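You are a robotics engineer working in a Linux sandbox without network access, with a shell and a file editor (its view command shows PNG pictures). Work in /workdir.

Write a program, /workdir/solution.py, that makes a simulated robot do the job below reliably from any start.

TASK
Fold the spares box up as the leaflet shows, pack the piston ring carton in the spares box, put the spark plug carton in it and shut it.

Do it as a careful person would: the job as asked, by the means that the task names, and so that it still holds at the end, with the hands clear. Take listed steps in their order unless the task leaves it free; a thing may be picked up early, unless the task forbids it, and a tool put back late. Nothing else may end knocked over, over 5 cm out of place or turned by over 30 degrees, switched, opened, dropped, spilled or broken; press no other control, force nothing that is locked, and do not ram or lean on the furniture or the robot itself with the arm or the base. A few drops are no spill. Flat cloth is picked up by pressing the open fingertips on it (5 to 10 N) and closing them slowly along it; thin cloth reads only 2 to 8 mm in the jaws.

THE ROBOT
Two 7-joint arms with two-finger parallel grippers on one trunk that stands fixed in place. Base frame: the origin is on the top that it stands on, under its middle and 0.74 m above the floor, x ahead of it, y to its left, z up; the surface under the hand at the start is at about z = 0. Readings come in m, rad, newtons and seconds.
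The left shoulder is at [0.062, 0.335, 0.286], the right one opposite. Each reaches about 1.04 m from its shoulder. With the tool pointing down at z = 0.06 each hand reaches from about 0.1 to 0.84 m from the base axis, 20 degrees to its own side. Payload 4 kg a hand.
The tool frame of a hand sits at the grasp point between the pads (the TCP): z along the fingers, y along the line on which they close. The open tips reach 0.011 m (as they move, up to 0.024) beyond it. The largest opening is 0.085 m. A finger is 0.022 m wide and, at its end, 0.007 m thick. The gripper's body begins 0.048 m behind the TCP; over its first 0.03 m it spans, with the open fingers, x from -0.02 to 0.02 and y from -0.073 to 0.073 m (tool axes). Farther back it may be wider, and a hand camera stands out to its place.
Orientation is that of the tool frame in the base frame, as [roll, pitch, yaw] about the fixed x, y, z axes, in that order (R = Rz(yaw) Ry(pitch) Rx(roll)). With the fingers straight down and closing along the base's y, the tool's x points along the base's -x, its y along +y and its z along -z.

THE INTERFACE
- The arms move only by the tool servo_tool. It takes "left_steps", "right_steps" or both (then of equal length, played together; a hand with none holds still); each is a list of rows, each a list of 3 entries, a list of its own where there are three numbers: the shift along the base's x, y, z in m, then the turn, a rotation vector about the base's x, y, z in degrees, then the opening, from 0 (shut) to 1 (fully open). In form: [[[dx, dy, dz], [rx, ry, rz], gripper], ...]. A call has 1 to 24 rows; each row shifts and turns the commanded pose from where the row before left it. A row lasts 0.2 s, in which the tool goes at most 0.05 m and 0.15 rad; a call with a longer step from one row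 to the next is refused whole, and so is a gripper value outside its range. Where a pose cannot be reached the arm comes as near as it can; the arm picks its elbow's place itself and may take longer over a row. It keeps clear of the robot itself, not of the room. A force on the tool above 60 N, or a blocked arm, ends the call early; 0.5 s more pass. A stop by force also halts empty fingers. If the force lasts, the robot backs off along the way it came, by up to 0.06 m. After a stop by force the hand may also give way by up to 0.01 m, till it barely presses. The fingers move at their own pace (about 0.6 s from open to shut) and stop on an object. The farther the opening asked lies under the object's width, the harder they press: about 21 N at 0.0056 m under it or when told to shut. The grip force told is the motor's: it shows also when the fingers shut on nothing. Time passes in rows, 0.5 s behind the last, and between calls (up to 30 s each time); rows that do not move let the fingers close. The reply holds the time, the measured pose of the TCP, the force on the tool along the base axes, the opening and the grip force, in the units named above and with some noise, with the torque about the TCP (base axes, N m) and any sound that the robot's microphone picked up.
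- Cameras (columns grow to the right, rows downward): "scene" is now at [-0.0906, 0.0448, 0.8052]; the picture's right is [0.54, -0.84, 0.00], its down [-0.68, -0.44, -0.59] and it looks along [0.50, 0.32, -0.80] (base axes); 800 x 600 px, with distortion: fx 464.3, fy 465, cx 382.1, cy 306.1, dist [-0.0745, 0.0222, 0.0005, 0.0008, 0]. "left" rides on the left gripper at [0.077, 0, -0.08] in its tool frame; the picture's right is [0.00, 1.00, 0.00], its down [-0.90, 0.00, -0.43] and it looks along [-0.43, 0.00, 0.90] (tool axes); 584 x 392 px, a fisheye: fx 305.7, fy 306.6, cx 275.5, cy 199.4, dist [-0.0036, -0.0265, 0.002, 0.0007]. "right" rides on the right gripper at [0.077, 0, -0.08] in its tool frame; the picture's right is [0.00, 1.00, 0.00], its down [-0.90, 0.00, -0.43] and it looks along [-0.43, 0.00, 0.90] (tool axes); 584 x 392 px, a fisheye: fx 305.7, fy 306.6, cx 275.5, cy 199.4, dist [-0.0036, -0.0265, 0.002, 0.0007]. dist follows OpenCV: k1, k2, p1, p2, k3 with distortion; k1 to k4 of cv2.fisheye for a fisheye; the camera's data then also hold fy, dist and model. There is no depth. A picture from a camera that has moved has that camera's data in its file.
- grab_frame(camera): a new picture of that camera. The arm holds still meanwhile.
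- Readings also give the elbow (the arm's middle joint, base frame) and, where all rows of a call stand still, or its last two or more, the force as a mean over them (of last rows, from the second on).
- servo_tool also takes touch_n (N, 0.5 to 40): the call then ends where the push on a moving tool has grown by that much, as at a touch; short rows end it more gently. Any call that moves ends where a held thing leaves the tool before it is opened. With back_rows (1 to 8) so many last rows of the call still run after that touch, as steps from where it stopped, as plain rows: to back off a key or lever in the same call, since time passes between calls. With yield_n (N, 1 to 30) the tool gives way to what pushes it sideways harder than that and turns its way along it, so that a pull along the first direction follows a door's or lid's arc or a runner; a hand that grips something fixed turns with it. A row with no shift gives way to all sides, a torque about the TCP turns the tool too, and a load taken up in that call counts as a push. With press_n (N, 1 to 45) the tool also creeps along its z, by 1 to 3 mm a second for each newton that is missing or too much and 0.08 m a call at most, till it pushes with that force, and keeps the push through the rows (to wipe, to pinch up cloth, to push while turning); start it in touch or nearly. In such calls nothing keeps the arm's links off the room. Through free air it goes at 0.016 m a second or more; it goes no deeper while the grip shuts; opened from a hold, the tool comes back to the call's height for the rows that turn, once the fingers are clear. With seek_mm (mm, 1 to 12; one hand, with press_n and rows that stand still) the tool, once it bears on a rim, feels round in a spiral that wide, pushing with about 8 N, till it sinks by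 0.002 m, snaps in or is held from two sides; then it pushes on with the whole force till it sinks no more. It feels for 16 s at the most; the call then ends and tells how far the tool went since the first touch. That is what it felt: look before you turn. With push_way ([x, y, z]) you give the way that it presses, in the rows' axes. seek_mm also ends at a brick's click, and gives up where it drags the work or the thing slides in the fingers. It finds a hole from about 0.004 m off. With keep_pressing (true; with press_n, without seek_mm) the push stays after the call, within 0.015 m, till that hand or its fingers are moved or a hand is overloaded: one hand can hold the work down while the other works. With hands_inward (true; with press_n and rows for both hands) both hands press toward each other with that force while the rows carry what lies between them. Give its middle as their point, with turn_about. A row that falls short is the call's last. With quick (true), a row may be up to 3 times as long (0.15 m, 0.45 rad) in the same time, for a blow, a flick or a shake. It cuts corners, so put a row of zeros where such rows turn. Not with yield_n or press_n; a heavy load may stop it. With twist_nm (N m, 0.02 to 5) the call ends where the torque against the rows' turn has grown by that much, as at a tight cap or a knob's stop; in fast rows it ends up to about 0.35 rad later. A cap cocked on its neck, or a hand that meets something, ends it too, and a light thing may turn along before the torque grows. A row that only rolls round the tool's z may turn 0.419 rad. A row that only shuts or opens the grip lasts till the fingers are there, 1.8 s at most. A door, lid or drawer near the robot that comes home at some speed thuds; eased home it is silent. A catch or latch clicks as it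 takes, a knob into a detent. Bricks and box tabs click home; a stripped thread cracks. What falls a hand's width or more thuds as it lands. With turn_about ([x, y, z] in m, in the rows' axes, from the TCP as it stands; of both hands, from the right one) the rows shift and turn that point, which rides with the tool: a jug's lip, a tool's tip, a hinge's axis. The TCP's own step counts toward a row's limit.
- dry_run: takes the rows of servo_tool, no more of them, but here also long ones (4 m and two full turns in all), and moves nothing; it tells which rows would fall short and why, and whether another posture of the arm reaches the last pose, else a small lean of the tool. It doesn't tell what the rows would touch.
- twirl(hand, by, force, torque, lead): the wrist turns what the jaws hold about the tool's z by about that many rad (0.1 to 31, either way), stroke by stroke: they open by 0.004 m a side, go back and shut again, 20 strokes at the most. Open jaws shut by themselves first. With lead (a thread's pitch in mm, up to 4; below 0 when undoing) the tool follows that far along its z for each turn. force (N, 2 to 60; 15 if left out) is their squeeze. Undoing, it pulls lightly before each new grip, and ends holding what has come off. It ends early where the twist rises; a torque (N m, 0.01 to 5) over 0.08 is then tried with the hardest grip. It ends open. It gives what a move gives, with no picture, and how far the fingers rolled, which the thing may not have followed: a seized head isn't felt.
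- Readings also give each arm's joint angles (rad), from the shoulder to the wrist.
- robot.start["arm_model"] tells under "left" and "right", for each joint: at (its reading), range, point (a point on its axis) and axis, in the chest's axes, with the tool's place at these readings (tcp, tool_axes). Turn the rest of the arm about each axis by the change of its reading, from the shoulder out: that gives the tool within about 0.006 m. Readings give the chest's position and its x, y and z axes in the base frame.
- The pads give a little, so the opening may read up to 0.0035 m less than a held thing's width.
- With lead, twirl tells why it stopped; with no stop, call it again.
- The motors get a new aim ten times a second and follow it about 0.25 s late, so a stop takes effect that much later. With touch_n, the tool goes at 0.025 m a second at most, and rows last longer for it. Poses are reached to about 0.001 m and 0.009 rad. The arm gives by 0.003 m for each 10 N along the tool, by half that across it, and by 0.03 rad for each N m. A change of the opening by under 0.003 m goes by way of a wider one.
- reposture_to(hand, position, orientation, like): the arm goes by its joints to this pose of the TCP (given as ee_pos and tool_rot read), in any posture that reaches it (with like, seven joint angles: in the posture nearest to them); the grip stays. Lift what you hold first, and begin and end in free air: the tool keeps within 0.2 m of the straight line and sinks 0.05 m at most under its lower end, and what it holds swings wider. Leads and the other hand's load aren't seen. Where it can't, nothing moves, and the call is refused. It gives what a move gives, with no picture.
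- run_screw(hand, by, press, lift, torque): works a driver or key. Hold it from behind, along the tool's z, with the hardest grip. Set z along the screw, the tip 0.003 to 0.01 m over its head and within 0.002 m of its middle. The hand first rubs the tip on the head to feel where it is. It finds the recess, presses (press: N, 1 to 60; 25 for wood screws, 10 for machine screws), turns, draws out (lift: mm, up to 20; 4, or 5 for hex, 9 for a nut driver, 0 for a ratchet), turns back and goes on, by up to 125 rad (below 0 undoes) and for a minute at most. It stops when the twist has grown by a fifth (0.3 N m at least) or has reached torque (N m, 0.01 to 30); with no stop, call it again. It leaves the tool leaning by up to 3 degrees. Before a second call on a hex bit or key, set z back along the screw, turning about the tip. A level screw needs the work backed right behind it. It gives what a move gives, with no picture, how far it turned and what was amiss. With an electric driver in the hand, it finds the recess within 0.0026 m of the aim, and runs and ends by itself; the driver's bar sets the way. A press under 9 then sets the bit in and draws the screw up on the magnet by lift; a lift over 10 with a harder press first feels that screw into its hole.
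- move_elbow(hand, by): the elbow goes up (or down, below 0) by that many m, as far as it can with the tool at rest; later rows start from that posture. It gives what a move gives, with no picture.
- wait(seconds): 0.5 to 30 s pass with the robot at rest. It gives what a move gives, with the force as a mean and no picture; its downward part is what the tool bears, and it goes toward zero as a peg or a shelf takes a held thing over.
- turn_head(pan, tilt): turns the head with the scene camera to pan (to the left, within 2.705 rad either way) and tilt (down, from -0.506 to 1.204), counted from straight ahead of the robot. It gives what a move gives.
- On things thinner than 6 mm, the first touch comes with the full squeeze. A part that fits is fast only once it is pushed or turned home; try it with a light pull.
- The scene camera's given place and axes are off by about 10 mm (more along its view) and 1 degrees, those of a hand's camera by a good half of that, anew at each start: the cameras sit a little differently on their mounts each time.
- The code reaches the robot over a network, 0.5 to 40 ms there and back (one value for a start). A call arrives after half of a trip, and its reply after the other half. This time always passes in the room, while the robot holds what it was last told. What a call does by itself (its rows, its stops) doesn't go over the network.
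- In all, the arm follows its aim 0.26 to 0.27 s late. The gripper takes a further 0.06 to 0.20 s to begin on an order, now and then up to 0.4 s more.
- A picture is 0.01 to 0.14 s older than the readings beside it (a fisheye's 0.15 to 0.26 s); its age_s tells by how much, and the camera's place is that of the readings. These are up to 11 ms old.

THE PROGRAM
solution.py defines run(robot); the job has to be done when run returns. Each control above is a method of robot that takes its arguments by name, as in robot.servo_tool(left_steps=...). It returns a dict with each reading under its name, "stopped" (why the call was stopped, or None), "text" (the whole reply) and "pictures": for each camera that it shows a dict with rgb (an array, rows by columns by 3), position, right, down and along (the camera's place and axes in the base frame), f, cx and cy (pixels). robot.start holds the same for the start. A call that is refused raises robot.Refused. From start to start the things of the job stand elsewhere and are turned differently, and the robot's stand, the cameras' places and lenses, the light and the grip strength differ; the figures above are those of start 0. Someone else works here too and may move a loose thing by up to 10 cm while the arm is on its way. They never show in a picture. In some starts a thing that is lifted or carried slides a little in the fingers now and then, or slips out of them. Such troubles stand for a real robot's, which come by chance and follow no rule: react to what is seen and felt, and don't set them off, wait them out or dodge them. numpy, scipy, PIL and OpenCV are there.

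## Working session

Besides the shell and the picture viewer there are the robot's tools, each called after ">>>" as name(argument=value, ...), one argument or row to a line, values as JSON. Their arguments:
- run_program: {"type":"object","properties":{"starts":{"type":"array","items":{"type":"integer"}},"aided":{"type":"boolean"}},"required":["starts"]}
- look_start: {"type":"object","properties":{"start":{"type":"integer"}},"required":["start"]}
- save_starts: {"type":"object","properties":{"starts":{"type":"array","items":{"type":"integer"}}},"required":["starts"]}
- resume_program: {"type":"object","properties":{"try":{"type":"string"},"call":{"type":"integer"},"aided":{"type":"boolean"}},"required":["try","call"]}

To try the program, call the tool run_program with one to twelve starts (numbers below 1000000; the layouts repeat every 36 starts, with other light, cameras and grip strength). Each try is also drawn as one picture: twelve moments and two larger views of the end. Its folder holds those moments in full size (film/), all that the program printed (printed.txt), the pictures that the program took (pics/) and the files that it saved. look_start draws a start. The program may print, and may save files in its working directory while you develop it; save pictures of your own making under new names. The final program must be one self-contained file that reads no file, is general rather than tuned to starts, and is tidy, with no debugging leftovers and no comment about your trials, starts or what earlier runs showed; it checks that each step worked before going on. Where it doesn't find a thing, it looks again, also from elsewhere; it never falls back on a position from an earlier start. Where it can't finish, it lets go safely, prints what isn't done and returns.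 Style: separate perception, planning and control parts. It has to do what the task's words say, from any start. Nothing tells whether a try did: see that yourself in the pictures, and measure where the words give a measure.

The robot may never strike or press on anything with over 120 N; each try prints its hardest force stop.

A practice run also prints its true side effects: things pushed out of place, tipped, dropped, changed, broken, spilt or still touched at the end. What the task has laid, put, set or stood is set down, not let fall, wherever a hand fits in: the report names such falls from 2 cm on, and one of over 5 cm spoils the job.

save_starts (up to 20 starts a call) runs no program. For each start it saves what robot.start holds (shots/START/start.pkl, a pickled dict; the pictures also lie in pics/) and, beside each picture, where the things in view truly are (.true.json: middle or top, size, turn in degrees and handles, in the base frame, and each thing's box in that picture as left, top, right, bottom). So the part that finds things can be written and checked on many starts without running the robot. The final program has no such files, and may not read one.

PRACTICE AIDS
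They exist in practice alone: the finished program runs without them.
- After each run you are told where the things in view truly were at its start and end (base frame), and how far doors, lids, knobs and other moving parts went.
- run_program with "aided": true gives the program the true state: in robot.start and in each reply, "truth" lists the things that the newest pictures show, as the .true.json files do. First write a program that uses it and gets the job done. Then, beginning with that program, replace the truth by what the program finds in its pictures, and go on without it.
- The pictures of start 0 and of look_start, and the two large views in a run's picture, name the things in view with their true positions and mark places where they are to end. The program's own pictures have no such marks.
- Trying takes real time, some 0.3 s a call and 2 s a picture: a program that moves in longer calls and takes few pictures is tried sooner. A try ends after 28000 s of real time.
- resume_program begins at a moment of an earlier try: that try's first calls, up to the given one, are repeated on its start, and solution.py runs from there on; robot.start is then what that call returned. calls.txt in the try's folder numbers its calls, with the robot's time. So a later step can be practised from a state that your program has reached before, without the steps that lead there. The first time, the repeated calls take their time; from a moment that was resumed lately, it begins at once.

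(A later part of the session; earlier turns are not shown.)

```bash
cd /workdir && cat src/d_control.py src/e_plan.py
```

```text
# ============================================================================= control

Pose = namedtuple("Pose", "p R opening")        # of a TCP in the base frame; the opening in metres

FULL_OPENING = 0.085
FINGER_WIDTH, FINGER_END = 0.022, 0.007
TOOL_DOWN = np.diag([-1.0, 1.0, -1.0])
SHOULDERS = {LEFT: vec(0.062, 0.335, 0.286), RIGHT: vec(0.062, -0.335, 0.286)}
UPPER_ARM, FOREARM, WRIST_TO_TCP = 0.421, 0.314, 0.31


def tip_reach(opening):
    """How far the fingertips stand out beyond the TCP."""
    return float(np.interp(opening / FULL_OPENING, (0.25, 0.5, 0.75, 0.9, 1),
                           (0.0239, 0.022, 0.018, 0.0142, 0.0108)))


def attitude(camera, toward=0, lean=0):
    """Fingers down, the camera's side at azimuth `camera`, the hand leaning toward an azimuth."""
    return rot_z(toward) @ rot_y(lean) @ rot_z(camera + 180 - toward) @ TOOL_DOWN


def tip_pose(frame, point, R, opening=0.0):
    """The middle between the fingertips at `point`; point and attitude are given in `frame`."""
    R = frame.R @ R
    return Pose(frame.world(point) - R[:, 2] * tip_reach(opening), R, opening)


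def tip_corners(R, across=(-FINGER_END, FINGER_END)):
    return np.array([R @ (x, y, 0) for x in (-FINGER_WIDTH / 2, FINGER_WIDTH / 2) for y in across])


def leading(corners, way):
    """The corner, or the middle of the edge, that comes first along `way`."""
    ahead = corners @ way
    weights = np.exp((ahead - ahead.max()) / 0.0015)
    point = weights @ corners / weights.sum()
    return point + way * (ahead.max() - point @ way)


def touch_pose(frame, point, R, way):
    """Shut fingers that meet `point` with whatever corner comes first along `way`."""
    return tip_pose(frame, np.asarray(point) - leading(tip_corners(R), way), R)


def raised(pose, clearance):
    """The pose, lifted if need be till its fingertips are as high as `clearance` asks there."""
    tip = pose.p + pose.R[:, 2] * tip_reach(pose.opening)
    return pose._replace(p=pose.p + UP * max(0, clearance(tip) - tip[2]))


def wrist_of(pose):
    return pose.p - WRIST_TO_TCP * pose.R[:, 2]


def wrist_distance(hand, pose):
    return norm(wrist_of(pose) - SHOULDERS[hand])


def upper_arm_rise(hand, pose):
    """The slope of the upper arm when the elbow stands as high as it can."""
    reach = wrist_of(pose) - SHOULDERS[hand]
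    spread = (UPPER_ARM ** 2 + reach @ reach - FOREARM ** 2) / (2 * UPPER_ARM * norm(reach))
    return float(np.degrees(np.arcsin(reach[2] / norm(reach)) + np.arccos(min(spread, 1))))


def upright_posture(hand, pose):
    """Joint angles near those that reach `pose` with the elbow over the line from shoulder to wrist."""
    reach, mirror = wrist_of(pose) - SHOULDERS[hand], -1 if hand == LEFT else 1
    outward, rise = azimuth_of(reach), upper_arm_rise(hand, pose)
    bend = np.degrees(np.arccos(min(1, (reach @ reach - UPPER_ARM ** 2 - FOREARM ** 2) / (2 * UPPER_ARM * FOREARM))))
    twist = wrap(azimuth_of(pose.R[:, 0]) - outward)
    return np.radians([mirror * outward, 90 - rise, 0, bend, 0, 90 + rise - bend, mirror * twist])


def blend(start, end, share):
    turn = Rotation.from_matrix(end.R @ start.R.T).as_rotvec()
    return Pose(start.p + (end.p - start.p) * share,
                Rotation.from_rotvec(turn * share).as_matrix() @ start.R,
                start.opening + (end.opening - start.opening) * share)


class Arms:
    """Moves the hands along paths of poses and keeps what they last felt and heard."""

    def __init__(self, robot):
        self.robot = robot
        self.reading = robot.start
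        self.clicks = 0
        self.aim = {hand: self.measured(hand) for hand in SHOULDERS}

    def measured(self, hand):
        return Pose(np.array(self.reading[f"{hand}_ee_pos"], float),
                    Rotation.from_euler("xyz", self.reading[f"{hand}_tool_rot"]).as_matrix(),
                    min(FULL_OPENING, max(0.0, self.reading[f"{hand}_width"])))

    def tip(self, hand):
        pose = self.measured(hand)
        return pose.p + pose.R[:, 2] * tip_reach(pose.opening)

    def force(self, hand):
        return np.array(self.reading.get(f"{hand}_mean force", self.reading[f"{hand}_force"]), float)

    def wait(self, seconds):
        self._take(self.robot.wait(seconds=seconds))

    def straighten(self, hand):
        """Stand the elbow up again; as the hand turns, it wanders toward the other arm."""
        if abs(self.reading[f"{hand}_joint angles"][2]) < 0.25:
            return
        pose = self.aim[hand]
        with suppress(self.robot.Refused):
            self._take(self.robot.reposture_to(
                hand=hand, position=pose.p.tolist(), orientation=Rotation.from_matrix(pose.R).as_euler("xyz").tolist(),
                like=upright_posture(hand, pose).tolist()))
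            self.aim[hand] = self.measured(hand)._replace(opening=pose.opening)

    def _take(self, reading):
        self.reading = reading
        for heard in re.findall(r"heard:(.*)", reading["text"]):
            self.clicks += heard.count("click")

    def _rows(self, hand, path, step):
        rows, last = [], self.aim[hand]
        for pose in path:
            turn = Rotation.from_matrix(pose.R @ last.R.T).magnitude()
            count = max(1, int(np.ceil(max(norm(pose.p - last.p) / step, turn / 0.13) - 1e-6)))
            rows += [blend(last, pose, (k + 1) / count) for k in range(count)]
            last = pose
        return rows

    def move(self, hand, path, step=0.04, rest=0, touch=None):
        """Follow `path` at `step` a row, then keep still for `rest` rows.

        With `touch` (N) the move ends at a contact, and tells whether there was one.
        """
        rows = self._rows(hand, path, step) + [path[-1]] * rest
        while rows:
            part, steps, last = rows[:24], [], self.aim[hand]
            for pose in part:
                turn = Rotation.from_matrix(pose.R @ last.R.T).as_rotvec(degrees=True)
                steps.append([(pose.p - last.p).tolist(), turn.tolist(),
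                              float(np.clip(pose.opening / FULL_OPENING, 0, 1))])
                last = pose
            options = {"touch_n": touch} if touch else {}
            self._take(self.robot.servo_tool(**{f"{hand}_steps": steps}, **options))
            text, here = self.reading["text"], self.measured(hand)
            if not self.reading["stopped"] and "short by" not in text:
                self.aim[hand], rows = last, rows[24:]
                continue
            row = re.search(r"stopped in row (\d+)", text)
            done = min(int(row.group(1)), len(part)) if row else len(part)
            self.aim[hand] = here._replace(opening=part[done - 1].opening)
            if "left the tool" in text:         # such a stop also takes the other hand's push away
                other = RIGHT if hand == LEFT else LEFT
                pushing = self.aim[other]
                self.aim[other] = self.measured(other)._replace(opening=pushing.opening)
                self.move(other, [pushing], step=0.005)
                rows = self._rows(hand, rows[done:], step)
            elif touch and "now lies on the row" in text:
                return True
            else:
                raise Setback(f"the {hand} hand was stopped or fell short")
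        return False

    def shift(self, hand, by, **options):
        return self.move(hand, [self.aim[hand]._replace(p=self.aim[hand].p + by)], **options)

    def set_opening(self, hand, opening, rest=3):
        self.move(hand, [self.aim[hand]._replace(opening=opening)], rest=rest)

    def _swing(self, hand, start, end):
        """Poses from `start` to `end` that never turn the camera's side through the shoulder."""
        def split(pose, near):
            axis = np.cross(-UP, pose.R[:, 2])
            lean = axis / (norm(axis) + 1e-12) * np.arctan2(norm(axis), -pose.R[2, 2])
            camera = azimuth_of((Rotation.from_rotvec(-lean).as_matrix() @ pose.R)[:, 0])
            free = azimuth_of(wrist_of(pose) - SHOULDERS[hand]) + near
            return lean, free + wrap(camera - free)

        twist = np.degrees(self.reading[f"{hand}_joint angles"][6])
        lean0, camera0 = split(start, -twist if hand == LEFT else twist)
        lean1, camera1 = split(end, 0)
        count = int(max(norm(end.p - start.p) / 0.035, abs(camera1 - camera0) / 30)) + 1
        return [blend(start, end, k)._replace(
            R=Rotation.from_rotvec(lean0 + (lean1 - lean0) * k).as_matrix()
            @ attitude(camera0 + (camera1 - camera0) * k)) for k in np.linspace(0, 1, count + 1)]

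    def fly(self, hand, pose, clearance):
        """Through free air: up, across with the tips above `clearance(place)`, and down to `pose`."""
        across = self._swing(hand, raised(self.aim[hand], clearance), raised(pose, clearance))
        self.move(hand, [raised(passing, clearance) for passing in across] + [pose], rest=2)
        # Each stop in free air tells something of the arm's steady offset from its aim.
        offset = self.measured(hand).p - pose.p
        self.aim[hand] = pose._replace(p=pose.p + offset * np.interp(norm(offset), (0.004, 0.008), (0.4, 0.9)))

    def lower(self, hand, pose):
        """Go down to `pose` slowly, feeling for anything that has come in the way."""
        if self.move(hand, [pose], step=0.005, rest=1, touch=6):
            raise Setback(f"something is in the {hand} hand's way")

    def withdraw(self):
        """Let go of the card and take both hands out of the work, the less loaded one first."""
        for hand in sorted(SHOULDERS, key=lambda hand: norm(self.force(hand))):
            with suppress(Setback):
                if self.measured(hand).opening > self.aim[hand].opening + 0.001:
                    self.set_opening(hand, self.measured(hand).opening + 0.015)
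                along = self.aim[hand].R[:, 2]
                self.shift(hand, along * min(0, self.tip(hand)[2] - 0.12) / -along[2], step=0.015)

    def press(self, hand, newtons):
        """From just above the flat card, bear straight down on it."""
        lowest = self.tip(hand)[2] + tip_corners(self.aim[hand].R)[:, 2].min()
        self.shift(hand, UP * (CARD - newtons / 4500 - lowest), step=0.005, rest=2)
        for _ in range(5):
            missing = UP * newtons - self.force(hand)
            if abs(missing[2]) < 3.5 and norm(missing[:2]) < 3.5:
                return
            self.shift(hand, -missing / (3000, 3000, 2200), step=0.005, rest=2)
        if self.force(hand)[2] < 0.6 * newtons:
            raise Setback("the box could not be held down")


# ============================================================================= planning

# The box is folded where both arms reach every edge of it with an upright hand; for the lid it is
# drawn further along, away from the left shoulder.
TRAY_PLACE = Frame(rot_z(-45) @ (0.105, 0.525, 0), -45)
LID_PLACE = TRAY_PLACE.moved(0.095)
PARKING = TRAY_PLACE.world((0.29, 0, 0))
EASY_REACH = 0.70                               # from shoulder to wrist
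EASY_RISE = 80                                  # of the upper arm; a steeper one swings round
HIGH_WAY = 0.32                                 # clear of all that stands on the table
FRONT_LINE = -0.018                             # v at which the right hand works on the front wall
FINGER_ROOM = 0.008                             # between a carton and each open pad

TRIES = 4                                       # at any one step

RIGHT_READY = tip_pose(TRAY_PLACE, (0.345, -0.13, 0.15), attitude(45, -90, 15))
RIGHT_AWAY = tip_pose(TRAY_PLACE, (0.515, -0.42, 0.32), attitude(45))

# A lookout gives u and v of the point looked at, the hand's distance and the side of its camera.
BLANK_LOOKOUTS = ((-0.05, 0, 0.24, 150), (-0.05, 0, 0.24, 90), (0.06, 0, 0.2, 0))
TABLE_LOOKOUTS = ((0.165, 0, 0.24, 0), (0.315, 0, 0.24, 0), (0.42, 0, 0.24, 45), (0.2, 0.1, 0.24, 90),
                  (0, 0.05, 0.24, 90), (-0.15, 0.05, 0.24, 90))

Fold = namedtuple("Fold", "panel crease outward length overfold seconds sink")

# Card keeps a little over half of a fold, and more when the fold is held: hence the overfolds.
FAR_SIDE = Fold("far side", (0, SIDE), 90, WALL, 147, 8, 0.004)
NEAR_SIDE = Fold("near side", (0, -SIDE), -90, WALL, 147, 8, 0.004)
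FAR_WING = Fold("far wing", (-0.2, LID_SIDE), 90, WING, 155, 8, 0)
NEAR_WING = Fold("near wing", (-0.2, -LID_SIDE), -90, WING, 157, 8, 0)
# The flap is creased less, so that it springs against the front wall and keeps the lid shut.
LID_FLAP = Fold("flap", (-0.2557, 0), 180, FLAP, 108, 1, 0)
HALF_ROLLED = {"front wall": 50, "wall top": 54, "inner wall": 52}      # sprung back, with the tabs out


def clearance_over(boxes, least=0.05, most=HIGH_WAY, margin=0.018):
    """How high the fingertips have to pass over any of these shapes, as a function of the place."""
    rim = np.vstack([box.rim_points() for box in boxes])

    def clearance(place):
        beyond = np.maximum(np.linalg.norm(rim[:, :2] - place[:2], axis=1) - 0.07, 0)
        return np.clip((rim[:, 2] + margin - beyond).max(), least, most)

    return clearance


def viewpoint(hand, target, distance, camera):
    """A pose whose tool points at `target`, leaning no more than the arm's ease asks."""
    toward = azimuth_of(SHOULDERS[hand] - target)
    attitudes = [attitude(camera, toward, lean) for lean in sorted(range(-36, 41, 2), key=abs)]
    poses = [Pose(target - R[:, 2] * distance, R, 0.0) for R in attitudes]
    return min(poses, key=lambda pose: max(0, wrist_distance(hand, pose) + 0.02 - EASY_REACH)
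               + max(0, upper_arm_rise(hand, pose) - EASY_RISE) / 100)


def box_lookouts(boxes, panels):
    """From where to look at these panels: the best place first, then others."""
    u = -0.14 if {"lid", "far wing", "near wing", "flap"} & set(panels) else 0
    distance = max(0.21, *(box.height() + 0.06 for box in boxes))
    return ((u, -0.02, distance, 90), (u - 0.04, 0, distance + 0.03, 45),
            (u + 0.04, 0.03, distance + 0.03, 120), (u, 0, distance + 0.03, 0))


def holding_attitude(frame, spot, left_elbow):
    """For the right hand: lean away from the far edge, within reach and clear of the left arm."""
    upper_arm = np.linspace(SHOULDERS[LEFT], left_elbow, 20)

    def strain(R):
        pose = tip_pose(frame, (*spot, 0.02), R)
        room = np.linalg.norm(upper_arm - wrist_of(pose), axis=1).min()
        return max(0, wrist_distance(RIGHT, pose) - EASY_REACH) + max(0, 0.18 - room)

    return min((attitude(90, toward, lean) for lean in range(21, 42, 2) for toward in (-80, -95, -65, -50, -40, -30)
                if lean * np.sin(np.radians(-toward)) > 20), key=strain)


def front_point(wall, bend, along=INNER_WALL):
    """A point of the inner wall, with the front wall raised by `wall` and the inner wall bent on."""
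    way = heading(0)
    return (vec(FRONT, FRONT_LINE, CARD / 2) + WALL * slope(way, wall)
            + WALL_TOP * slope(way, wall + bend / 2) + along * slope(way, wall + bend))


def lid_point(wall, lid, along, outside=CARD / 2):
    """A point of the lid's middle line, with the back wall and the lid folded by these angles."""
    way = heading(180)
    return (vec(BACK, 0, CARD / 2) + WALL * slope(way, wall) + along * slope(way, wall + lid)
            + outside * slope(way, wall + lid - 90))


def working_room(box):
    """The part of the table that the blank and the fingers round it will sweep over."""
    fingers = [(0.222, FRONT_LINE + v, 0) for v in (-0.015, 0.015)] + [*product((-0.13, 0.13), (-0.16, 0.16), [0])]
    points = np.vstack([box.rim_points(), Box(TRAY_PLACE).rim_points(), TRAY_PLACE.world(fingers)])
    return cv2.convexHull(points[:, :2].astype(np.float32))[:, 0].astype(float)


def grip_outline(carton, place):
    """The room that the open fingers take on both sides of a carton."""
    return footprint(place, 0.03, carton.size[1] + 2 * (FINGER_ROOM + 0.014))


def carton_grip(carton, place, floor, opening):
    """The left hand upright over a carton that lies on `floor`, closing across its width."""
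    outward = azimuth_of(place.origin - SHOULDERS[LEFT])
    R = attitude(outward + wrap(place.yaw - outward, 180))
    tips = floor + carton.size[2] - 0.013
    return Pose(place.origin + UP * (tips + tip_reach(carton.size[1])), R, opening)


def floor_under(place, box):
    return CARD if np.abs(box.frame.local(place.origin)).max() < SIDE else 0.0


def roomy_place(carton, box, cartons):
    """The nearest place to which a carton can slide, so that the open fingers fit round it."""
    start = cartons[carton]
    hindrances = [(polygon, 0.006) for polygon in box.walls()]
    hindrances += [(carton_outline(other, place), -0.006) for other, place in cartons.items() if other != carton]

    def room(place):
        return min((gap_between(grip_outline(carton, place), outline) - wanted for outline, wanted in hindrances),
                   default=1)

    def reachable(place):
        return all(gap_between(carton_outline(carton, place), outline)
                   > min(0, gap_between(carton_outline(carton, start), outline)) for outline, _ in hindrances)

    if room(start) > 0:
        return start
    places = [place for way in range(0, 360, 30) for place in takewhile(
        reachable, (start.moved(*distance * heading(way)[:2]) for distance in np.arange(0.005, 0.051, 0.005)))]
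    return max(places, key=lambda place: min(room(place), 0.006) - 0.1 * norm(place.origin - start.origin),
               default=start)


def cartons_in_the_way(box, cartons):
    room = working_room(box)
    return [carton for carton, place in cartons.items() if gap_between(carton_outline(carton, place), room) < 0.006]


def parking_place(carton, box, cartons, clutter):
    """A bare spot beside the working room, where the left hand can leave a carton and fetch it again."""
    room = working_room(box)
    others = [(carton_outline(other, place), grip_outline(other, place))
              for other, place in cartons.items() if other != carton]

    def free(place):
        body, grip = carton_outline(carton, place), grip_outline(carton, place)
        return (gap_between(body, room) > 0.015 and TRAY_PLACE.local(body)[:, 1].max() < 0.1
                and wrist_distance(LEFT, carton_grip(carton, place, 0, 0)) < EASY_REACH + 0.015
                and all(min(gap_between(body, other_body), gap_between(grip, other_body),
                            gap_between(body, other_grip)) > 0.012 for other_body, other_grip in others))

    def drawback(place):
        busy = max(clutter(carton_outline(carton, place, 0.005)), clutter(grip_outline(carton, place)))
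        return max(busy, 0.08) + 0.3 * norm(place.origin - PARKING)

    places = [TRAY_PLACE.moved(*spot) for spot in product(
        np.arange(0.2, 0.44, 0.01), np.arange(-0.12, 0.09, 0.01), (0, 45, 90, 135))]
    places = list(filter(free, places))
    if not places:
        raise Unfinished(f"there is no room to set the {carton.name} aside")
    return min(places, key=drawback)


def is_shut(box):
    return box.angles["back wall"] > 80 and box.angles["back wall"] + box.angles["lid"] > 175


def lies_inside(carton, place, box):
    """In the box, and clear of where the wings and the flap come down."""
    u, v, _ = box.frame.local(carton_outline(carton, place)).T
    return u.min() > BACK and u.max() < 0.054 and np.abs(v).max() < 0.077
```

```bash
cd /workdir && cat src/f_watch.py src/g_job.py
```

```text
# ============================================================================= keeping watch

class Watch:
    """Knows where the things are, and takes the cameras round to find out."""

    def __init__(self, robot, arms):
        self.robot = robot
        self.arms = arms
        self.mount = np.zeros(6)                # of the left hand's camera
        self.box = None                         # as it should be by now
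        self.last_seen = None
        self.cartons = {}                       # where each was last seen
        self.in_view = []                       # the cartons seen at the last inspection
        self.right_away = False

    def expect(self, frame=None, angles=()):
        self.box = self.box.changed(frame, angles)

    def guesses(self):
        """The box as it should be, and as it is if the last moves came to nothing."""
        return [self.box] if self.last_seen in (None, self.box) else [self.box, self.last_seen]

    def fly(self, hand, pose):
        if hand == RIGHT and self.right_away:
            self.right_away = False
            self.arms.fly(RIGHT, RIGHT_READY, lambda place: HIGH_WAY)
        self.arms.fly(hand, pose, clearance_over(self.guesses()))

    def right_aside(self):
        if not self.right_away and norm(self.arms.aim[RIGHT].p - RIGHT_READY.p) > 0.01:
            self.fly(RIGHT, RIGHT_READY)
            self.arms.straighten(RIGHT)

    def right_well_away(self):
        if not self.right_away:
            self.arms.fly(RIGHT, RIGHT_AWAY, lambda place: HIGH_WAY)
            self.arms.straighten(RIGHT)
            self.right_away = True

    def shoot(self, camera=LEFT):
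        picture = self.robot.grab_frame(camera=camera)["pictures"][camera]
        spheres = np.vstack([hand_spheres(self.arms.measured(hand), hand == camera) for hand in SHOULDERS])
        return View(picture, self.mount if camera == LEFT else np.zeros(6), spheres)

    def look(self, frame, u, v, distance, camera):
        self.fly(LEFT, viewpoint(LEFT, frame.world((u, v, 0)), distance, frame.yaw + camera))
        self.arms.straighten(LEFT)
        return self.shoot()

    def head_views(self):
        yield self.shoot("scene")
        for pan in (0.6, 0.0, 1.2, -0.6):
            self.robot.turn_head(pan=pan, tilt=1.0)
            yield self.shoot("scene")

    def find_blank(self):
        for view in self.head_views():
            self.box, score = search_box(view, Box(Frame(view.middle, 0)), 0.3, ALL_TURNS)
            if score < BLANK_SEEN:
                continue
            if not self.box.frame.near(TRAY_PLACE, 0.42, 75):
                raise Unfinished("the blank lies where the two hands cannot work on it")
            self.right_well_away()
            if self.measure_blank():
                return
        raise Unfinished("the blank is not to be found")

    def measure_blank(self):
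        """Three views of the blank tell both its exact place and how the hand's camera sits."""
        self.mount = np.zeros(6)
        views = [self.look(self.box.frame, *lookout) for lookout in BLANK_LOOKOUTS]
        box, _ = search_box(views[1], self.box, 0.12, ALL_TURNS)
        self.box = self.last_seen = fit_box(views, box, calibrate=True, reaches=(24, 16, 10, 6, 3, 2, 2))
        self.mount = views[0].mount
        return min(agreement([view], self.box) for view in views) > 0.65

    def inspect(self, panels=()):
        """Look the box over from above, to learn where it lies now and how `panels` stand."""
        views = []
        for lookout in box_lookouts(self.guesses(), panels):
            try:
                self.right_aside()
                views = views[-1:] + [self.look(self.box.frame, *lookout)]
            except Setback:
                self.arms.withdraw()
                continue
            box = recognise(views, self.guesses(), list(panels))
            if box:
                self.box = self.last_seen = box
                self.in_view = [carton for carton in CARTONS if self.spot(carton, views[-1:])]
                return
        raise Unfinished("the box cannot be made out")

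    def confirm(self):
        """Make sure, from where the left hand is, that the box still lies as it was seen."""
        views = [self.shoot()]
        box = fit_box(views, self.box, reaches=(8, 5, 3))
        if agreement(views, box) < 0.3:
            raise Setback("the box is not where it was seen")

    def spot(self, carton, views):
        place, score = max((search_carton(view, carton, self.box.walls()) for view in views),
                           key=lambda found: found[1])
        if score > CARTON_SEEN:
            self.cartons[carton] = place
        return score > CARTON_SEEN

    def look_over_table(self):
        self.right_well_away()
        return [self.look(TRAY_PLACE, *lookout) for lookout in TABLE_LOOKOUTS[:2]]

    def find_cartons(self, cartons=CARTONS):
        views = self.look_over_table()
        for carton in cartons:
            further = ([self.look(TRAY_PLACE, *lookout)] for lookout in TABLE_LOOKOUTS[2:])
            if not (self.spot(carton, views) or any(self.spot(carton, more) for more in further)):
                raise Unfinished(f"the {carton.name} is not to be found")

    def hover_over(self, carton):
        """Bring the open left hand over the carton, till it is seen right under the fingers."""
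        self.right_well_away()
        for _ in range(4):
            place = self.cartons[carton]
            self.fly(LEFT, carton_grip(carton, place, 0.07, FULL_OPENING))
            if not self.spot(carton, [self.shoot()]):
                self.find_cartons([carton])
            if self.cartons[carton].near(place, 0.02, 180):
                return self.cartons[carton]
        raise Setback(f"the {carton.name} is not where it was seen")


# ============================================================================= the job

class Job:
    """Goes through the leaflet's steps; looks at the outcome of each and repeats it if need be."""

    def __init__(self, robot):
        self.arms = Arms(robot)
        self.watch = Watch(robot, self.arms)
        self.folder = Folder(self.arms, self.watch)
        self.carrier = Carrier(self.arms, self.watch)

    def stages(self):
        def fold(name, place, act, angles, slack):
            return name, partial(self.fold, name, place, act, angles, slack)

        folder = self.folder
        return [
            ("finding the blank", self.watch.find_blank),
            ("finding the cartons", self.watch.find_cartons),
            fold("the far side", None, partial(folder.fold_far, FAR_SIDE),
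                 {"far side": 85, "far back ear": -10, "far front ear": -10}, 4),
            fold("the near side", TRAY_PLACE, partial(folder.fold_near, NEAR_SIDE),
                 {"near side": 85, "near back ear": -10, "near front ear": -10}, 4),
            fold("the near ears", TRAY_PLACE, folder.fold_near_ears, {"near back ear": 89, "near front ear": 89}, 10),
            fold("the far ears", TRAY_PLACE, folder.fold_far_ears, {"far back ear": 89, "far front ear": 89}, 10),
            fold("the front wall", TRAY_PLACE, folder.fold_front,
                 {"front wall": 90, "wall top": 81, "inner wall": 98}, 15),
            fold("the far wing", LID_PLACE, partial(folder.fold_far, FAR_WING), {"far wing": 90}, 4.5),
            fold("the near wing", LID_PLACE, partial(folder.fold_near, NEAR_WING), {"near wing": 90}, 4.5),
            fold("the lid's flap", LID_PLACE, folder.fold_flap, {"flap": 58}, 15),
            fold("the back wall", LID_PLACE, folder.raise_lid, {"back wall": 45, "lid": 10}, 15),
            *((f"packing the {carton.name}", partial(self.pack, carton)) for carton in CARTONS),
            ("shutting the lid", self.shut),
        ]

    def attempt(self, act, *arguments):
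        """Whether `act` ran to its end; if not, the hands let go and withdraw."""
        try:
            act(*arguments)
        except Setback:
            self.arms.withdraw()
            return False
        return True

    def make_ready(self, place, parking=True):
        """Set aside the cartons that are in the way, and draw the box to `place` if one is asked."""
        watch = self.watch
        for _ in range(2 * TRIES):
            in_the_way = parking and cartons_in_the_way(watch.box, watch.cartons)
            if in_the_way:
                self.attempt(self.carrier.park, in_the_way[0])
            elif place and not watch.box.frame.near(place, 0.012, 4):
                self.attempt(self.folder.draw, place)
            else:
                return
            watch.inspect()
        raise Unfinished("the working place could not be put in order")

    def fold(self, name, place, act, angles, slack):
        for tried in range(TRIES):
            self.make_ready(place)
            smooth = self.attempt(act)
            if smooth:
                self.watch.expect(angles=angles)
            self.watch.inspect(angles)
            lacking = max(angles[panel] - self.watch.box.angles[panel] for panel in leading_panels(angles))
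            if lacking < slack + tried and (smooth or tried):
                return
        raise Unfinished(f"{name} would not stay folded")

    def is_packed(self, carton):
        return carton in self.watch.in_view and lies_inside(carton, self.watch.cartons[carton], self.watch.box)

    def pack(self, carton):
        for tried in range(TRIES + 2):
            smooth = self.attempt(self.carrier.pack, carton)
            self.watch.inspect()
            if self.is_packed(carton) and (smooth or tried >= TRIES - 1):
                return
        raise Unfinished(f"the {carton.name} could not be laid in the box")

    def shut(self):
        for carton in CARTONS:
            if not self.is_packed(carton):
                self.pack(carton)
        angles = {"back wall": 88, "lid": 92}
        for _ in range(TRIES):
            self.make_ready(LID_PLACE, parking=False)
            if self.attempt(self.folder.shut_lid):
                self.watch.expect(angles={**angles, "flap": 87})
            self.watch.inspect(angles)
            if is_shut(self.watch.box) and not self.watch.in_view:
                return
        raise Unfinished("the lid would not stay shut")


def run(robot):
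    job = Job(robot)
    stages = job.stages()
    for index, (_, work) in enumerate(stages):
        try:
            work()
        except (Unfinished, Setback, robot.Refused) as trouble:
            job.arms.withdraw()
            print(f"Stopped, because {trouble}. Not done: {', '.join(name for name, _ in stages[index:])}.")
            return
    print("The spares box is folded, packed and shut.")
```

```bash
cd /workdir && cat src/f_skills.py
```

```text
# ============================================================================= the hands' work

class Folder:
    """The folding moves.  Each one works on the box as it was last seen."""

    def __init__(self, arms, watch):
        self.arms = arms
        self.watch = watch

    @property
    def frame(self):
        return self.watch.box.frame

    def fly(self, hand, point, R, opening=0.0):
        self.watch.fly(hand, tip_pose(self.frame, point, R, opening))

    def hold_down(self, hand, spot, R, newtons):
        self.fly(hand, (*spot, 0.075), R)
        self.arms.lower(hand, tip_pose(self.frame, (*spot, 0.015 - tip_corners(R)[:, 2].min()), R))
        self.arms.press(hand, newtons)

    def meet_edge(self, hand, edge, outward, R, newtons):
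        """Slide a fingertip over the table till it bears on a cut edge.

        Returns the pose for a given place of its leading corner, where that corner is now, and
        how far the arm gives under the load.
        """
        arms, frame = self.arms, self.frame
        corners = tip_corners(R)
        corner = corners[corners @ outward < (corners @ outward).min() + 0.001].mean(axis=0)

        def pose(point):
            return tip_pose(frame, point - corner, R)

        def felt():
            return frame.local(arms.tip(hand)) + corner

        edge, way = vec(edge[0], edge[1], 0), frame.R @ outward
        arms.move(hand, [pose(edge + outward * 0.006 + UP * 0.006)], step=0.02)
        arms.move(hand, [pose(edge + outward * 0.006 - UP * 0.0007)], step=0.004, rest=2)
        overhanging = felt()[2] < -0.0002
        if overhanging:                         # beyond the table's edge: slide in just over it
            arms.shift(hand, UP * (0.0003 - felt()[2]), rest=2)
            arms.shift(hand, -way * 0.007, step=0.003, rest=1)
            arms.shift(hand, -way * 0.004 - UP * 0.001, step=0.003, rest=2)
        else:
            arms.shift(hand, -way * 0.011 - UP * max(0, felt()[2]), step=0.003, rest=2)
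        for _ in range(3):
            load = arms.force(hand) @ way
            if load > 0.85 * newtons:
                break
            sink = 0 if overhanging else np.clip(felt()[2] - 0.0002, 0, 0.001)
            arms.shift(hand, -way * min(0.005, (newtons - load) / 1600) - UP * sink, step=0.003, rest=2)
        if arms.force(hand) @ way < 0.6 * newtons:
            raise Setback("the finger did not meet the card's edge")
        return pose, felt(), (arms.measured(hand).p - arms.aim[hand].p) @ way

    def start_crease(self, hand, fold, R):
        """Lift a flat panel by its edge, far enough that a fingertip gets under it afterwards."""
        outward, length = heading(fold.outward), fold.length
        pose, edge, give = self.meet_edge(hand, vec(*fold.crease, 0) + outward * length, outward, R, 11)
        crease = (edge - outward * length) * (1, 1, 0)
        self.arms.move(hand, [pose(crease + outward * ((length - give) * np.cos(a) - 0.002 * np.sin(a))
                                   + UP * (length - give / 2) * np.sin(a))
                              for a in np.radians((3, 6, 9, 12, 15, 20, 25, 30, 35, 40))], rest=1)
        self.arms.move(hand, [pose(crease + outward * (length * out + 0.008) + UP * up)
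                              for out, up in ((0.77, 0.62 * length), (1, 0.4 * length), (1, 0.003))], step=0.02)

    def fold_panel(self, hand, fold, camera, lean_back=0):
        """Raise a panel, press it over, hold it there and let it spring back."""
        arms, outward, length = self.arms, heading(fold.outward), fold.length
        crease = vec(*fold.crease, CARD / 2)
        if self.watch.box.angles[fold.panel] < 20:
            self.start_crease(hand, fold, attitude(camera))

        def behind(angle):
            if angle <= 65:
                point = (crease + length * slope(outward, angle) - outward * 0.004
                         - UP * np.interp(angle, (10, 60), (0.007, 0.009)))
                return touch_pose(self.frame, point, attitude(camera), -outward)
            R = attitude(camera, fold.outward, np.interp(angle, (60, 130), (0, lean_back)))
            inward = slope(outward, angle + 90)
            point = crease + (length - 0.009) * slope(outward, angle) - inward * CARD / 2
            return touch_pose(self.frame, point, R, inward)

        start = touch_pose(self.frame, crease + outward * (length + 0.006) + UP * 0.002, attitude(camera), -outward)
        angles = [10, 15, 22, 30, 40, 50, 60, 75, *np.linspace(90, fold.overfold, 7)]
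        arms.move(hand, [start] + [behind(angle) for angle in angles], rest=1)
        if fold.sink:
            arms.shift(hand, -UP * fold.sink, step=0.002)
        arms.wait(fold.seconds)
        arms.move(hand, [behind(angle) for angle in np.linspace(fold.overfold, 0.45 * fold.overfold, 6)])

    def fold_far(self, fold):
        u = fold.crease[0]
        self.fly(LEFT, (u, fold.crease[1] + fold.length + 0.018, 0.06), attitude(90))
        self.hold_down(RIGHT, (u, -0.03), holding_attitude(self.frame, (u, -0.03), self.arms.reading["left_elbow"]), 25)
        self.watch.confirm()
        self.fold_panel(LEFT, fold, 90)

    def fold_near(self, fold):
        u = fold.crease[0]
        self.hold_down(LEFT, (u, -fold.crease[1] - 0.047), attitude(90, 90, 12), 30)
        self.fly(RIGHT, (u, fold.crease[1] - fold.length - 0.018, 0.06), attitude(90))
        self.watch.confirm()
        self.fold_panel(RIGHT, fold, 90, lean_back=25)

    def fold_flap(self):
        self.fly(LEFT, (-0.315, 0, 0.06), attitude(180))
        self.hold_down(RIGHT, (-0.16, 0), attitude(0, -30, 18), 28)
        self.watch.confirm()
        self.fold_panel(LEFT, LID_FLAP, 180)

    def draw(self, place):
        """Take the upright far side between the left fingers and slide the box to `place`."""
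        R = attitude(0)
        self.fly(LEFT, (0, SIDE, 0.075), R, 0.034)
        self.watch.confirm()
        self.arms.lower(LEFT, tip_pose(self.frame, (0, SIDE, 0.022), R, 0.034))
        start = tip_pose(self.frame, (0, SIDE, 0.022), R)
        self.arms.move(LEFT, [start], rest=4)
        if self.arms.measured(LEFT).opening < 0.001:
            raise Setback("the fingers shut beside the wall")
        end = tip_pose(place, (0, SIDE, 0.022), R)
        self.watch.expect(frame=place)
        self.arms.move(LEFT, [blend(start, end, k) for k in np.linspace(0, 1, 20)[1:]], step=0.01, rest=2)
        self.arms.move(LEFT, [tip_pose(place, (0, SIDE, z), R, 0.034) for z in (0.022, 0.022, 0.022, 0.075)])

    def fold_ear(self, hand, side, end, camera, pitch=0):
        """Sweep an ear inward, then pinch it against its side so that it stays square."""
        def jaws(u, inner, outer, height=0.014, lean=2):
            point = vec(0, side * SIDE, CARD / 2) + rot_x(-2 * side) @ (end * u, -side * (inner + outer) / 2, height)
            return tip_pose(self.frame, point, rot_x(-side * lean) @ attitude(camera, 0, pitch), abs(inner - outer))

        arms = self.arms
        self.watch.fly(hand, jaws(0.118, -0.05, -0.05, 0.07, 18))
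        arms.move(hand, [jaws(0.118, -0.042, -0.042, 0.011, 18)], step=0.02)
        arms.move(hand, [jaws(0.118, 0.007, 0.007, 0.008, 18), jaws(0.116, 0.022, 0.022, 0.008, 18),
                         jaws(0.105, 0.028, 0.028, 0.010, 12)], step=0.01, rest=1)
        arms.move(hand, [jaws(0.105, 0.027, -0.012)], rest=3)
        arms.move(hand, [jaws(0.085, 0.030, -0.010), jaws(0.06, 0.032, -0.006), jaws(0.036, 0.028, -0.002)],
                  step=0.01, rest=1)
        arms.move(hand, [jaws(0.036, 0.028 - 0.015 * k, -0.002 + 0.001 * k) for k in (0.25, 0.5, 0.75, 1)], rest=3)
        arms.move(hand, [jaws(0.036, 0.026, -0.002, height) for height in (0.014, 0.014, 0.07)], step=0.015, rest=1)

    def open_ears(self, side):
        return [end for end, name in ((-1, "back"), (1, "front")) if self.watch.box.angles[f"{side} {name} ear"] < 80]

    def fold_near_ears(self):
        self.hold_down(LEFT, (0, 0.043), attitude(90, 90, 18), 20)
        self.watch.confirm()
        for end in self.open_ears("near"):
            self.fold_ear(RIGHT, -1, end, 0, pitch=8 if end < 0 else 0)

    def fold_far_ears(self):
        self.fly(LEFT, (0, 0.15, 0.09), attitude(180, 90, 18))
        self.hold_down(RIGHT, (0, -0.01), attitude(0, -85, 10), 12)
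        self.watch.confirm()
        for end in self.open_ears("far"):
            self.fold_ear(LEFT, 1, end, 180)
        self.fly(LEFT, (0, 0.17, 0.09), attitude(150))

    def curl_front(self):
        """Lift the front strip by its end, twice, so that both its creases begin to give."""
        R, outward, edge = attitude(0), heading(0), front_point(0, 0)
        for newtons, walls, lag, sink in ((10, (1.5, 3, 4.5, 6, 8, 10, 12, 14, 16), 0.004, 0.0005),
                                          (8, (2, 4, 6, 8, 10, 12, 14, 17, 20, 23, 26, 29, 32, 35), 0.003, 0.005)):
            pose, met, give = self.meet_edge(RIGHT, edge, outward, R, newtons)
            self.arms.move(RIGHT, [pose(met + front_point(wall, min(2 * wall, 30 + wall)) - edge
                                        - vec(np.interp(wall, (7, 25), (give, lag)), 0, min(sink, wall / 1000)))
                                   for wall in walls], rest=1)
            half = 0.6 * walls[-1]
            self.arms.move(RIGHT, [pose(front_point(half, 2 * half) + (0.012, 0, 0.0005 - sink)),
                                   pose(vec(0.193, FRONT_LINE, 0.001 * walls[-1] - 0.005))], step=0.01)

    def front_jaws(self, point, opening, pitch=0):
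        """The right hand astride the front wall, with the pad of its inner finger at `point`."""
        R = rot_y(pitch) @ attitude(90, -90, 8)
        return tip_pose(self.frame, np.asarray(point) + R[:, 1] * opening / 2, R, opening)

    def fold_front(self):
        wall, top, inner = (self.watch.box.angles[panel] for panel in ("front wall", "wall top", "inner wall"))
        self.hold_down(LEFT, (-0.04, FRONT_LINE), attitude(170, 155, 16), 22)
        self.watch.confirm()
        if top + inner > 75:
            self.gather_front()
        else:
            self.fly(RIGHT, (0.2, FRONT_LINE, 0.05), attitude(0))
            if wall + top < 25:
                self.curl_front()
            self.raise_front()
        self.watch.expect(angles=HALF_ROLLED)
        self.roll_front()
        self.click_tabs()

    def raise_front(self):
        """Push the curled strip up and over, then open the jaws astride the front wall."""
        def behind(wall, bend, opening, pitch):
            point = front_point(wall, bend, 0.036) + CARD / 2 * slope(heading(0), wall + bend - 90)
            if wall + bend < 90:
                point[0] = front_point(wall, bend)[0]
            return self.front_jaws(point + rot_y(pitch) @ (FINGER_END, 0, 0) - (0.002, 0, 0), opening, pitch)

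        # The jaws stay shut while they push sideways, as a single fingertip would curl under.
        arms = self.arms
        arms.move(RIGHT, [self.front_jaws((u, FRONT_LINE, z), 0) for u, z in ((0.202, 0.02), (0.175, 0.026))],
                  step=0.02)
        arms.move(RIGHT, [behind(*stage) for stage in (
            (20, 40, 0, 0), (30, 55, 0, 0), (40, 62, 0, 0), (55, 70, 0, 5), (70, 72, 0, 8),
            (80, 78, 0, 5), (88, 84, 0, 3))], step=0.008, rest=2)
        if norm(arms.force(RIGHT)) < 1.8:
            raise Setback("the finger did not get behind the front wall")
        arms.move(RIGHT, [behind(88, 84, opening, 3) for opening in np.linspace(0.004, 0.048, 12)]
                  + [behind(88, 88, 0.048, 10)], rest=2)

    def gather_front(self):
        """Stand a half-rolled wall up again with the outer finger, the inner one on the inner wall."""
        def astride(wall, clear=0.0, opening=0.04):
            pitch = np.interp(wall, (50, 88), (35, 10))
            corner = front_point(wall, 0, -WALL_TOP) + CARD / 2 * slope(heading(0), wall - 90)
            return self.front_jaws(corner + rot_y(pitch) @ (-opening, 0, clear - 0.008), opening, pitch)

        self.watch.fly(RIGHT, astride(40, 0.04))
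        self.arms.move(RIGHT, [astride(wall) for wall in range(40, 89, 8)], step=0.008, rest=1)

    def roll_front(self):
        """Roll the inner wall down over the ears and pinch it against the front wall."""
        def jaws(u, z, opening, pitch=0):
            return self.front_jaws((u, FRONT_LINE, z), opening, pitch)

        arms = self.arms
        arms.move(RIGHT, [jaws(0.036, 0.045, 0.04, 8), jaws(0.036, 0.035, 0.038, 5), jaws(0.036, 0.025, 0.038, 3),
                          jaws(0.037, 0.015, 0.038), jaws(0.038, 0.008, 0.037)], step=0.008, rest=1)
        arms.move(RIGHT, [jaws(0.046, 0.008, 0.028)], step=0.008, rest=4)
        for z in (0.008, 0.006, 0.005):         # the tabs scrape over the floor, and may stick on it
            arms.move(RIGHT, [jaws(0.056, z, 0.018)], step=0.008, rest=4)
            arms.move(RIGHT, [jaws(0.068, z, 0)], step=0.008, rest=4)
            if arms.measured(RIGHT).opening < 0.012:
                break
        else:
            raise Setback("the inner wall would not go home")
        arms.move(RIGHT, [jaws(0.068, 0.003, 0)], rest=4)
        arms.move(RIGHT, [jaws(0.053, 0.006, 0.03)], rest=3)
        arms.shift(RIGHT, UP * 0.068)

    def click_tabs(self):
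        """Press on the top of the front wall till both its tabs are heard to go into their slots."""
        for v in (FRONT_LINE, -0.047, 0.047):
            self.arms.move(RIGHT, [self.front_jaws((0.066, v, RIM + z), 0) for z in (0.02, 0.008)], rest=3)
            self.arms.move(RIGHT, [self.front_jaws((0.066, v, RIM - 0.006), 0)], step=0.003, rest=2)
            self.arms.shift(RIGHT, UP * 0.03)
            if self.arms.clicks >= 2:
                return
        raise Setback("the tabs did not click home")

    def swing_back_wall(self):
        """Break the back wall's crease by swinging the lid up by its far wing."""
        crease, level = vec(BACK, 0, CARD / 2), rot_y(-20) @ attitude(180)

        def on_wing(angle, opening=0.0, clear=0.0):
            point = vec(-0.196, LID_SIDE, 0.017) - level[:, 2] * clear
            return tip_pose(self.frame, crease + rot_y(angle) @ (point - crease), rot_y(angle) @ level, opening)

        arms = self.arms
        self.watch.fly(LEFT, on_wing(0, 0.034, 0.05))
        self.hold_down(RIGHT, (0.03, -0.015), attitude(0, -10, 25), 20)
        self.watch.confirm()
        arms.move(LEFT, [on_wing(0, 0.034)], step=0.02)
        arms.move(LEFT, [on_wing(0)], rest=4)
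        if arms.measured(LEFT).opening < 0.001:
            raise Setback("the fingers shut beside the wing")
        arms.move(LEFT, [on_wing(angle) for angle in (2, 5, *range(10, 56, 5), 55, 55, 48, 41, 34, 27)])
        arms.set_opening(LEFT, 0.026)
        arms.move(LEFT, [on_wing(27, 0.026, 0.05)])

    def raise_lid(self):
        """Stand the back wall up from behind and crease the lid forward on it."""
        R = attitude(180, 172, 35)

        def behind(wall, lid):
            """Wedge the finger under the lid's end, then bring it down toward the back wall."""
            if wall + lid < 55:
                point = lid_point(wall, lid, LID) + 0.02 * slope(heading(0), -55)
            else:
                point = lid_point(wall, lid, np.interp(wall + lid, (55, 75), (LID - 0.02, 0.075)))
            return touch_pose(self.frame, (point[0], 0, max(point[2], 0.021)), R, heading(0))

        arms, start = self.arms, touch_pose(self.frame, (-0.28, 0, 0.021), R, heading(0))
        if self.watch.box.angles["back wall"] < 10:
            self.swing_back_wall()
            self.watch.expect(angles={"back wall": 17})
            self.watch.fly(LEFT, start)
        else:
            self.watch.fly(LEFT, start)
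            self.hold_down(RIGHT, (0.03, -0.015), attitude(0, -10, 25), 20)
        arms.move(LEFT, [behind(wall, 0) for wall in range(10, 91, 5)]
                  + [behind(90, lid) for lid in (5, 10, 15, 20, 24)], step=0.02)
        arms.wait(8)
        arms.move(LEFT, [behind(wall, 10) for wall in (90, 80, 70, 60, 50, 42, 35)], step=0.03)
        arms.shift(LEFT, self.frame.R @ (-0.04, 0, 0))

    def shut_lid(self):
        """The left jaws bring the lid over and back the box; the right finger tucks the flap in."""
        arms, frame = self.arms, self.frame
        astride, on_rim, tucking, back = attitude(90, 172, 33), attitude(0, -10, 25), attitude(0, -55, 9), heading(180)

        def on_lid(wall, lid, along=0.12, opening=0.0):
            finger = tip_corners(astride, (opening / 2, opening / 2 + FINGER_END))
            corner = leading(finger, slope(back, wall + lid + 90))
            return tip_pose(frame, lid_point(wall, lid, along) - corner, astride, opening)

        def on_flap(angle):
            u, _, z = lid_point(90, 65, LID, 0) + FLAP * slope(back, 155 + angle)
            return touch_pose(frame, (u + 0.0005, 0, max(RIM + 0.0025, z - 0.011)), tucking, back)

        def lower(drop):
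            arms.move(LEFT, [ajar._replace(p=ajar.p - UP * drop)], step=0.004, rest=2)
            if norm(arms.force(LEFT)) > 15:
                raise Setback("the lid is blocked")

        self.watch.fly(LEFT, on_lid(25, 10))
        self.watch.fly(RIGHT, touch_pose(frame, (0.061, -0.012, 0.07), on_rim, back))
        arms.move(RIGHT, [touch_pose(frame, (0.061, -0.012, RIM - 0.0025), on_rim, back)], step=0.005, rest=2)
        if arms.force(RIGHT)[2] < 3:
            raise Setback("the finger did not find the front wall")
        arms.move(LEFT, [on_lid(*angles) for angles in ((40, 10), (55, 15), (70, 15), (85, 15))], step=0.02)
        arms.move(LEFT, [on_lid(90, *stage) for stage in (
            (20, 0.118, 0), (30, 0.11, 0.02), (40, 0.095, 0.05), (47, 0.08, FULL_OPENING))], step=0.01, rest=2)
        arms.move(RIGHT, [touch_pose(frame, (0.075, -0.012, 0.06), on_rim, back),
                          touch_pose(frame, (0.11, 0, 0.07), tucking, back)])
        arms.move(LEFT, [on_lid(90, lid, 0.076, FULL_OPENING) for lid in (53, 59, 65)], step=0.01, rest=1)
        ajar = arms.aim[LEFT]
        arms.move(RIGHT, [on_flap(angle) for angle in (50, 60, 70, 80, 90, 97, 103)], step=0.005, rest=2)
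        lower(0.008)
        lower(0.016)
        arms.move(RIGHT, [touch_pose(frame, point, tucking, back) for point in ((0.09, 0, 0.062), (0.13, 0, 0.1))],
                  step=0.015)
        lower(0.032)
        arms.wait(8)
        arms.shift(LEFT, frame.R @ (-0.003, 0, 0.01), step=0.003)
        arms.shift(LEFT, frame.R @ (-0.03, 0, 0.06), step=0.02)


class Carrier:
    """Picks cartons up and sets them down with the left hand."""

    def __init__(self, arms, watch):
        self.arms = arms
        self.watch = watch

    def holds(self, carton):
        return abs(self.arms.measured(LEFT).opening - carton.size[1]) < 0.007

    def slide(self, carton, place, goal):
        """Put the shut fingers on a carton and draw it out of a tight corner."""
        arms, way = self.arms, goal.origin - place.origin
        R = attitude(azimuth_of(carton_grip(carton, place, 0, 0).R[:, 0]), azimuth_of(way), 12)
        level = Frame(place.origin, 0)
        self.watch.fly(LEFT, touch_pose(level, UP * 0.09, R, -UP))
        if arms.move(LEFT, [touch_pose(level, UP * 0.012, R, -UP)], step=0.005, touch=3):
            arms.shift(LEFT, -UP * 0.002, rest=1)
            arms.shift(LEFT, way + unit(way) * 0.003, step=0.004, rest=1)
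            self.watch.cartons[carton] = goal
        arms.shift(LEFT, -R[:, 2] * 0.06, step=0.02)

    def pick(self, carton):
        watch, arms, opening = self.watch, self.arms, carton.size[1] + 2 * FINGER_ROOM
        place = watch.hover_over(carton)
        goal = roomy_place(carton, watch.box, watch.cartons)
        if goal is not place:
            self.slide(carton, place, goal)
            place = watch.hover_over(carton)
        watch.fly(LEFT, carton_grip(carton, place, 0.06, opening))
        if arms.move(LEFT, [carton_grip(carton, place, floor_under(place, watch.box), opening)],
                     step=0.005, rest=1, touch=6):
            arms.shift(LEFT, UP * 0.002)
        arms.set_opening(LEFT, carton.size[1] - 0.012)
        if not self.holds(carton):
            raise Setback(f"the fingers missed the {carton.name}")
        return place

    def bring(self, carton, place, hang):
        """Carry the carton to above `place`, no higher than the box and the other carton ask."""
        margin = 0.023 + hang
        clearance = clearance_over([self.watch.box], least=0.017 + margin, most=RIM + margin, margin=margin)
        above = carton_grip(carton, place, 0.032, self.arms.aim[LEFT].opening)
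        self.arms.fly(LEFT, raised(above, clearance), clearance)
        if not self.holds(carton):
            raise Setback(f"the {carton.name} slipped out of the fingers")

    def set_down(self, carton, place, hang):
        arms = self.arms
        resting = carton_grip(carton, place, floor_under(place, self.watch.box), arms.aim[LEFT].opening)
        arms.move(LEFT, [resting._replace(p=resting.p - UP * 0.006)], step=0.005, touch=4)
        if not self.holds(carton) or arms.measured(LEFT).p[2] > resting.p[2] + 0.014 + hang:
            raise Setback(f"the {carton.name} did not come to rest as it should")
        arms.set_opening(LEFT, carton.size[1] + 0.008)
        arms.shift(LEFT, UP * 0.065, step=0.02)
        self.watch.cartons[carton] = place

    def carry(self, carton, place, check):
        """Move the carton to `place`; if that goes wrong while it is held, put it back."""
        source = self.pick(carton)
        hang = source.origin[2]                 # one that was leaning hangs lower in the fingers
        try:
            self.bring(carton, place, hang)
            check()
            self.set_down(carton, place, hang)
        except Setback:
            if self.holds(carton):
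                self.bring(carton, source, hang)
                self.set_down(carton, source, hang)
            raise
        if hang > 0.01:
            raise Setback(f"the {carton.name} was stood on its edge and has yet to be laid flat")

    def park(self, carton):
        watch = self.watch
        clutter = clutter_in(watch.look_over_table(), PARKING)
        self.carry(carton, parking_place(carton, watch.box, watch.cartons, clutter), lambda: None)

    def pack(self, carton):
        self.carry(carton, self.watch.box.frame.moved(*carton.berth), self.watch.confirm)
```

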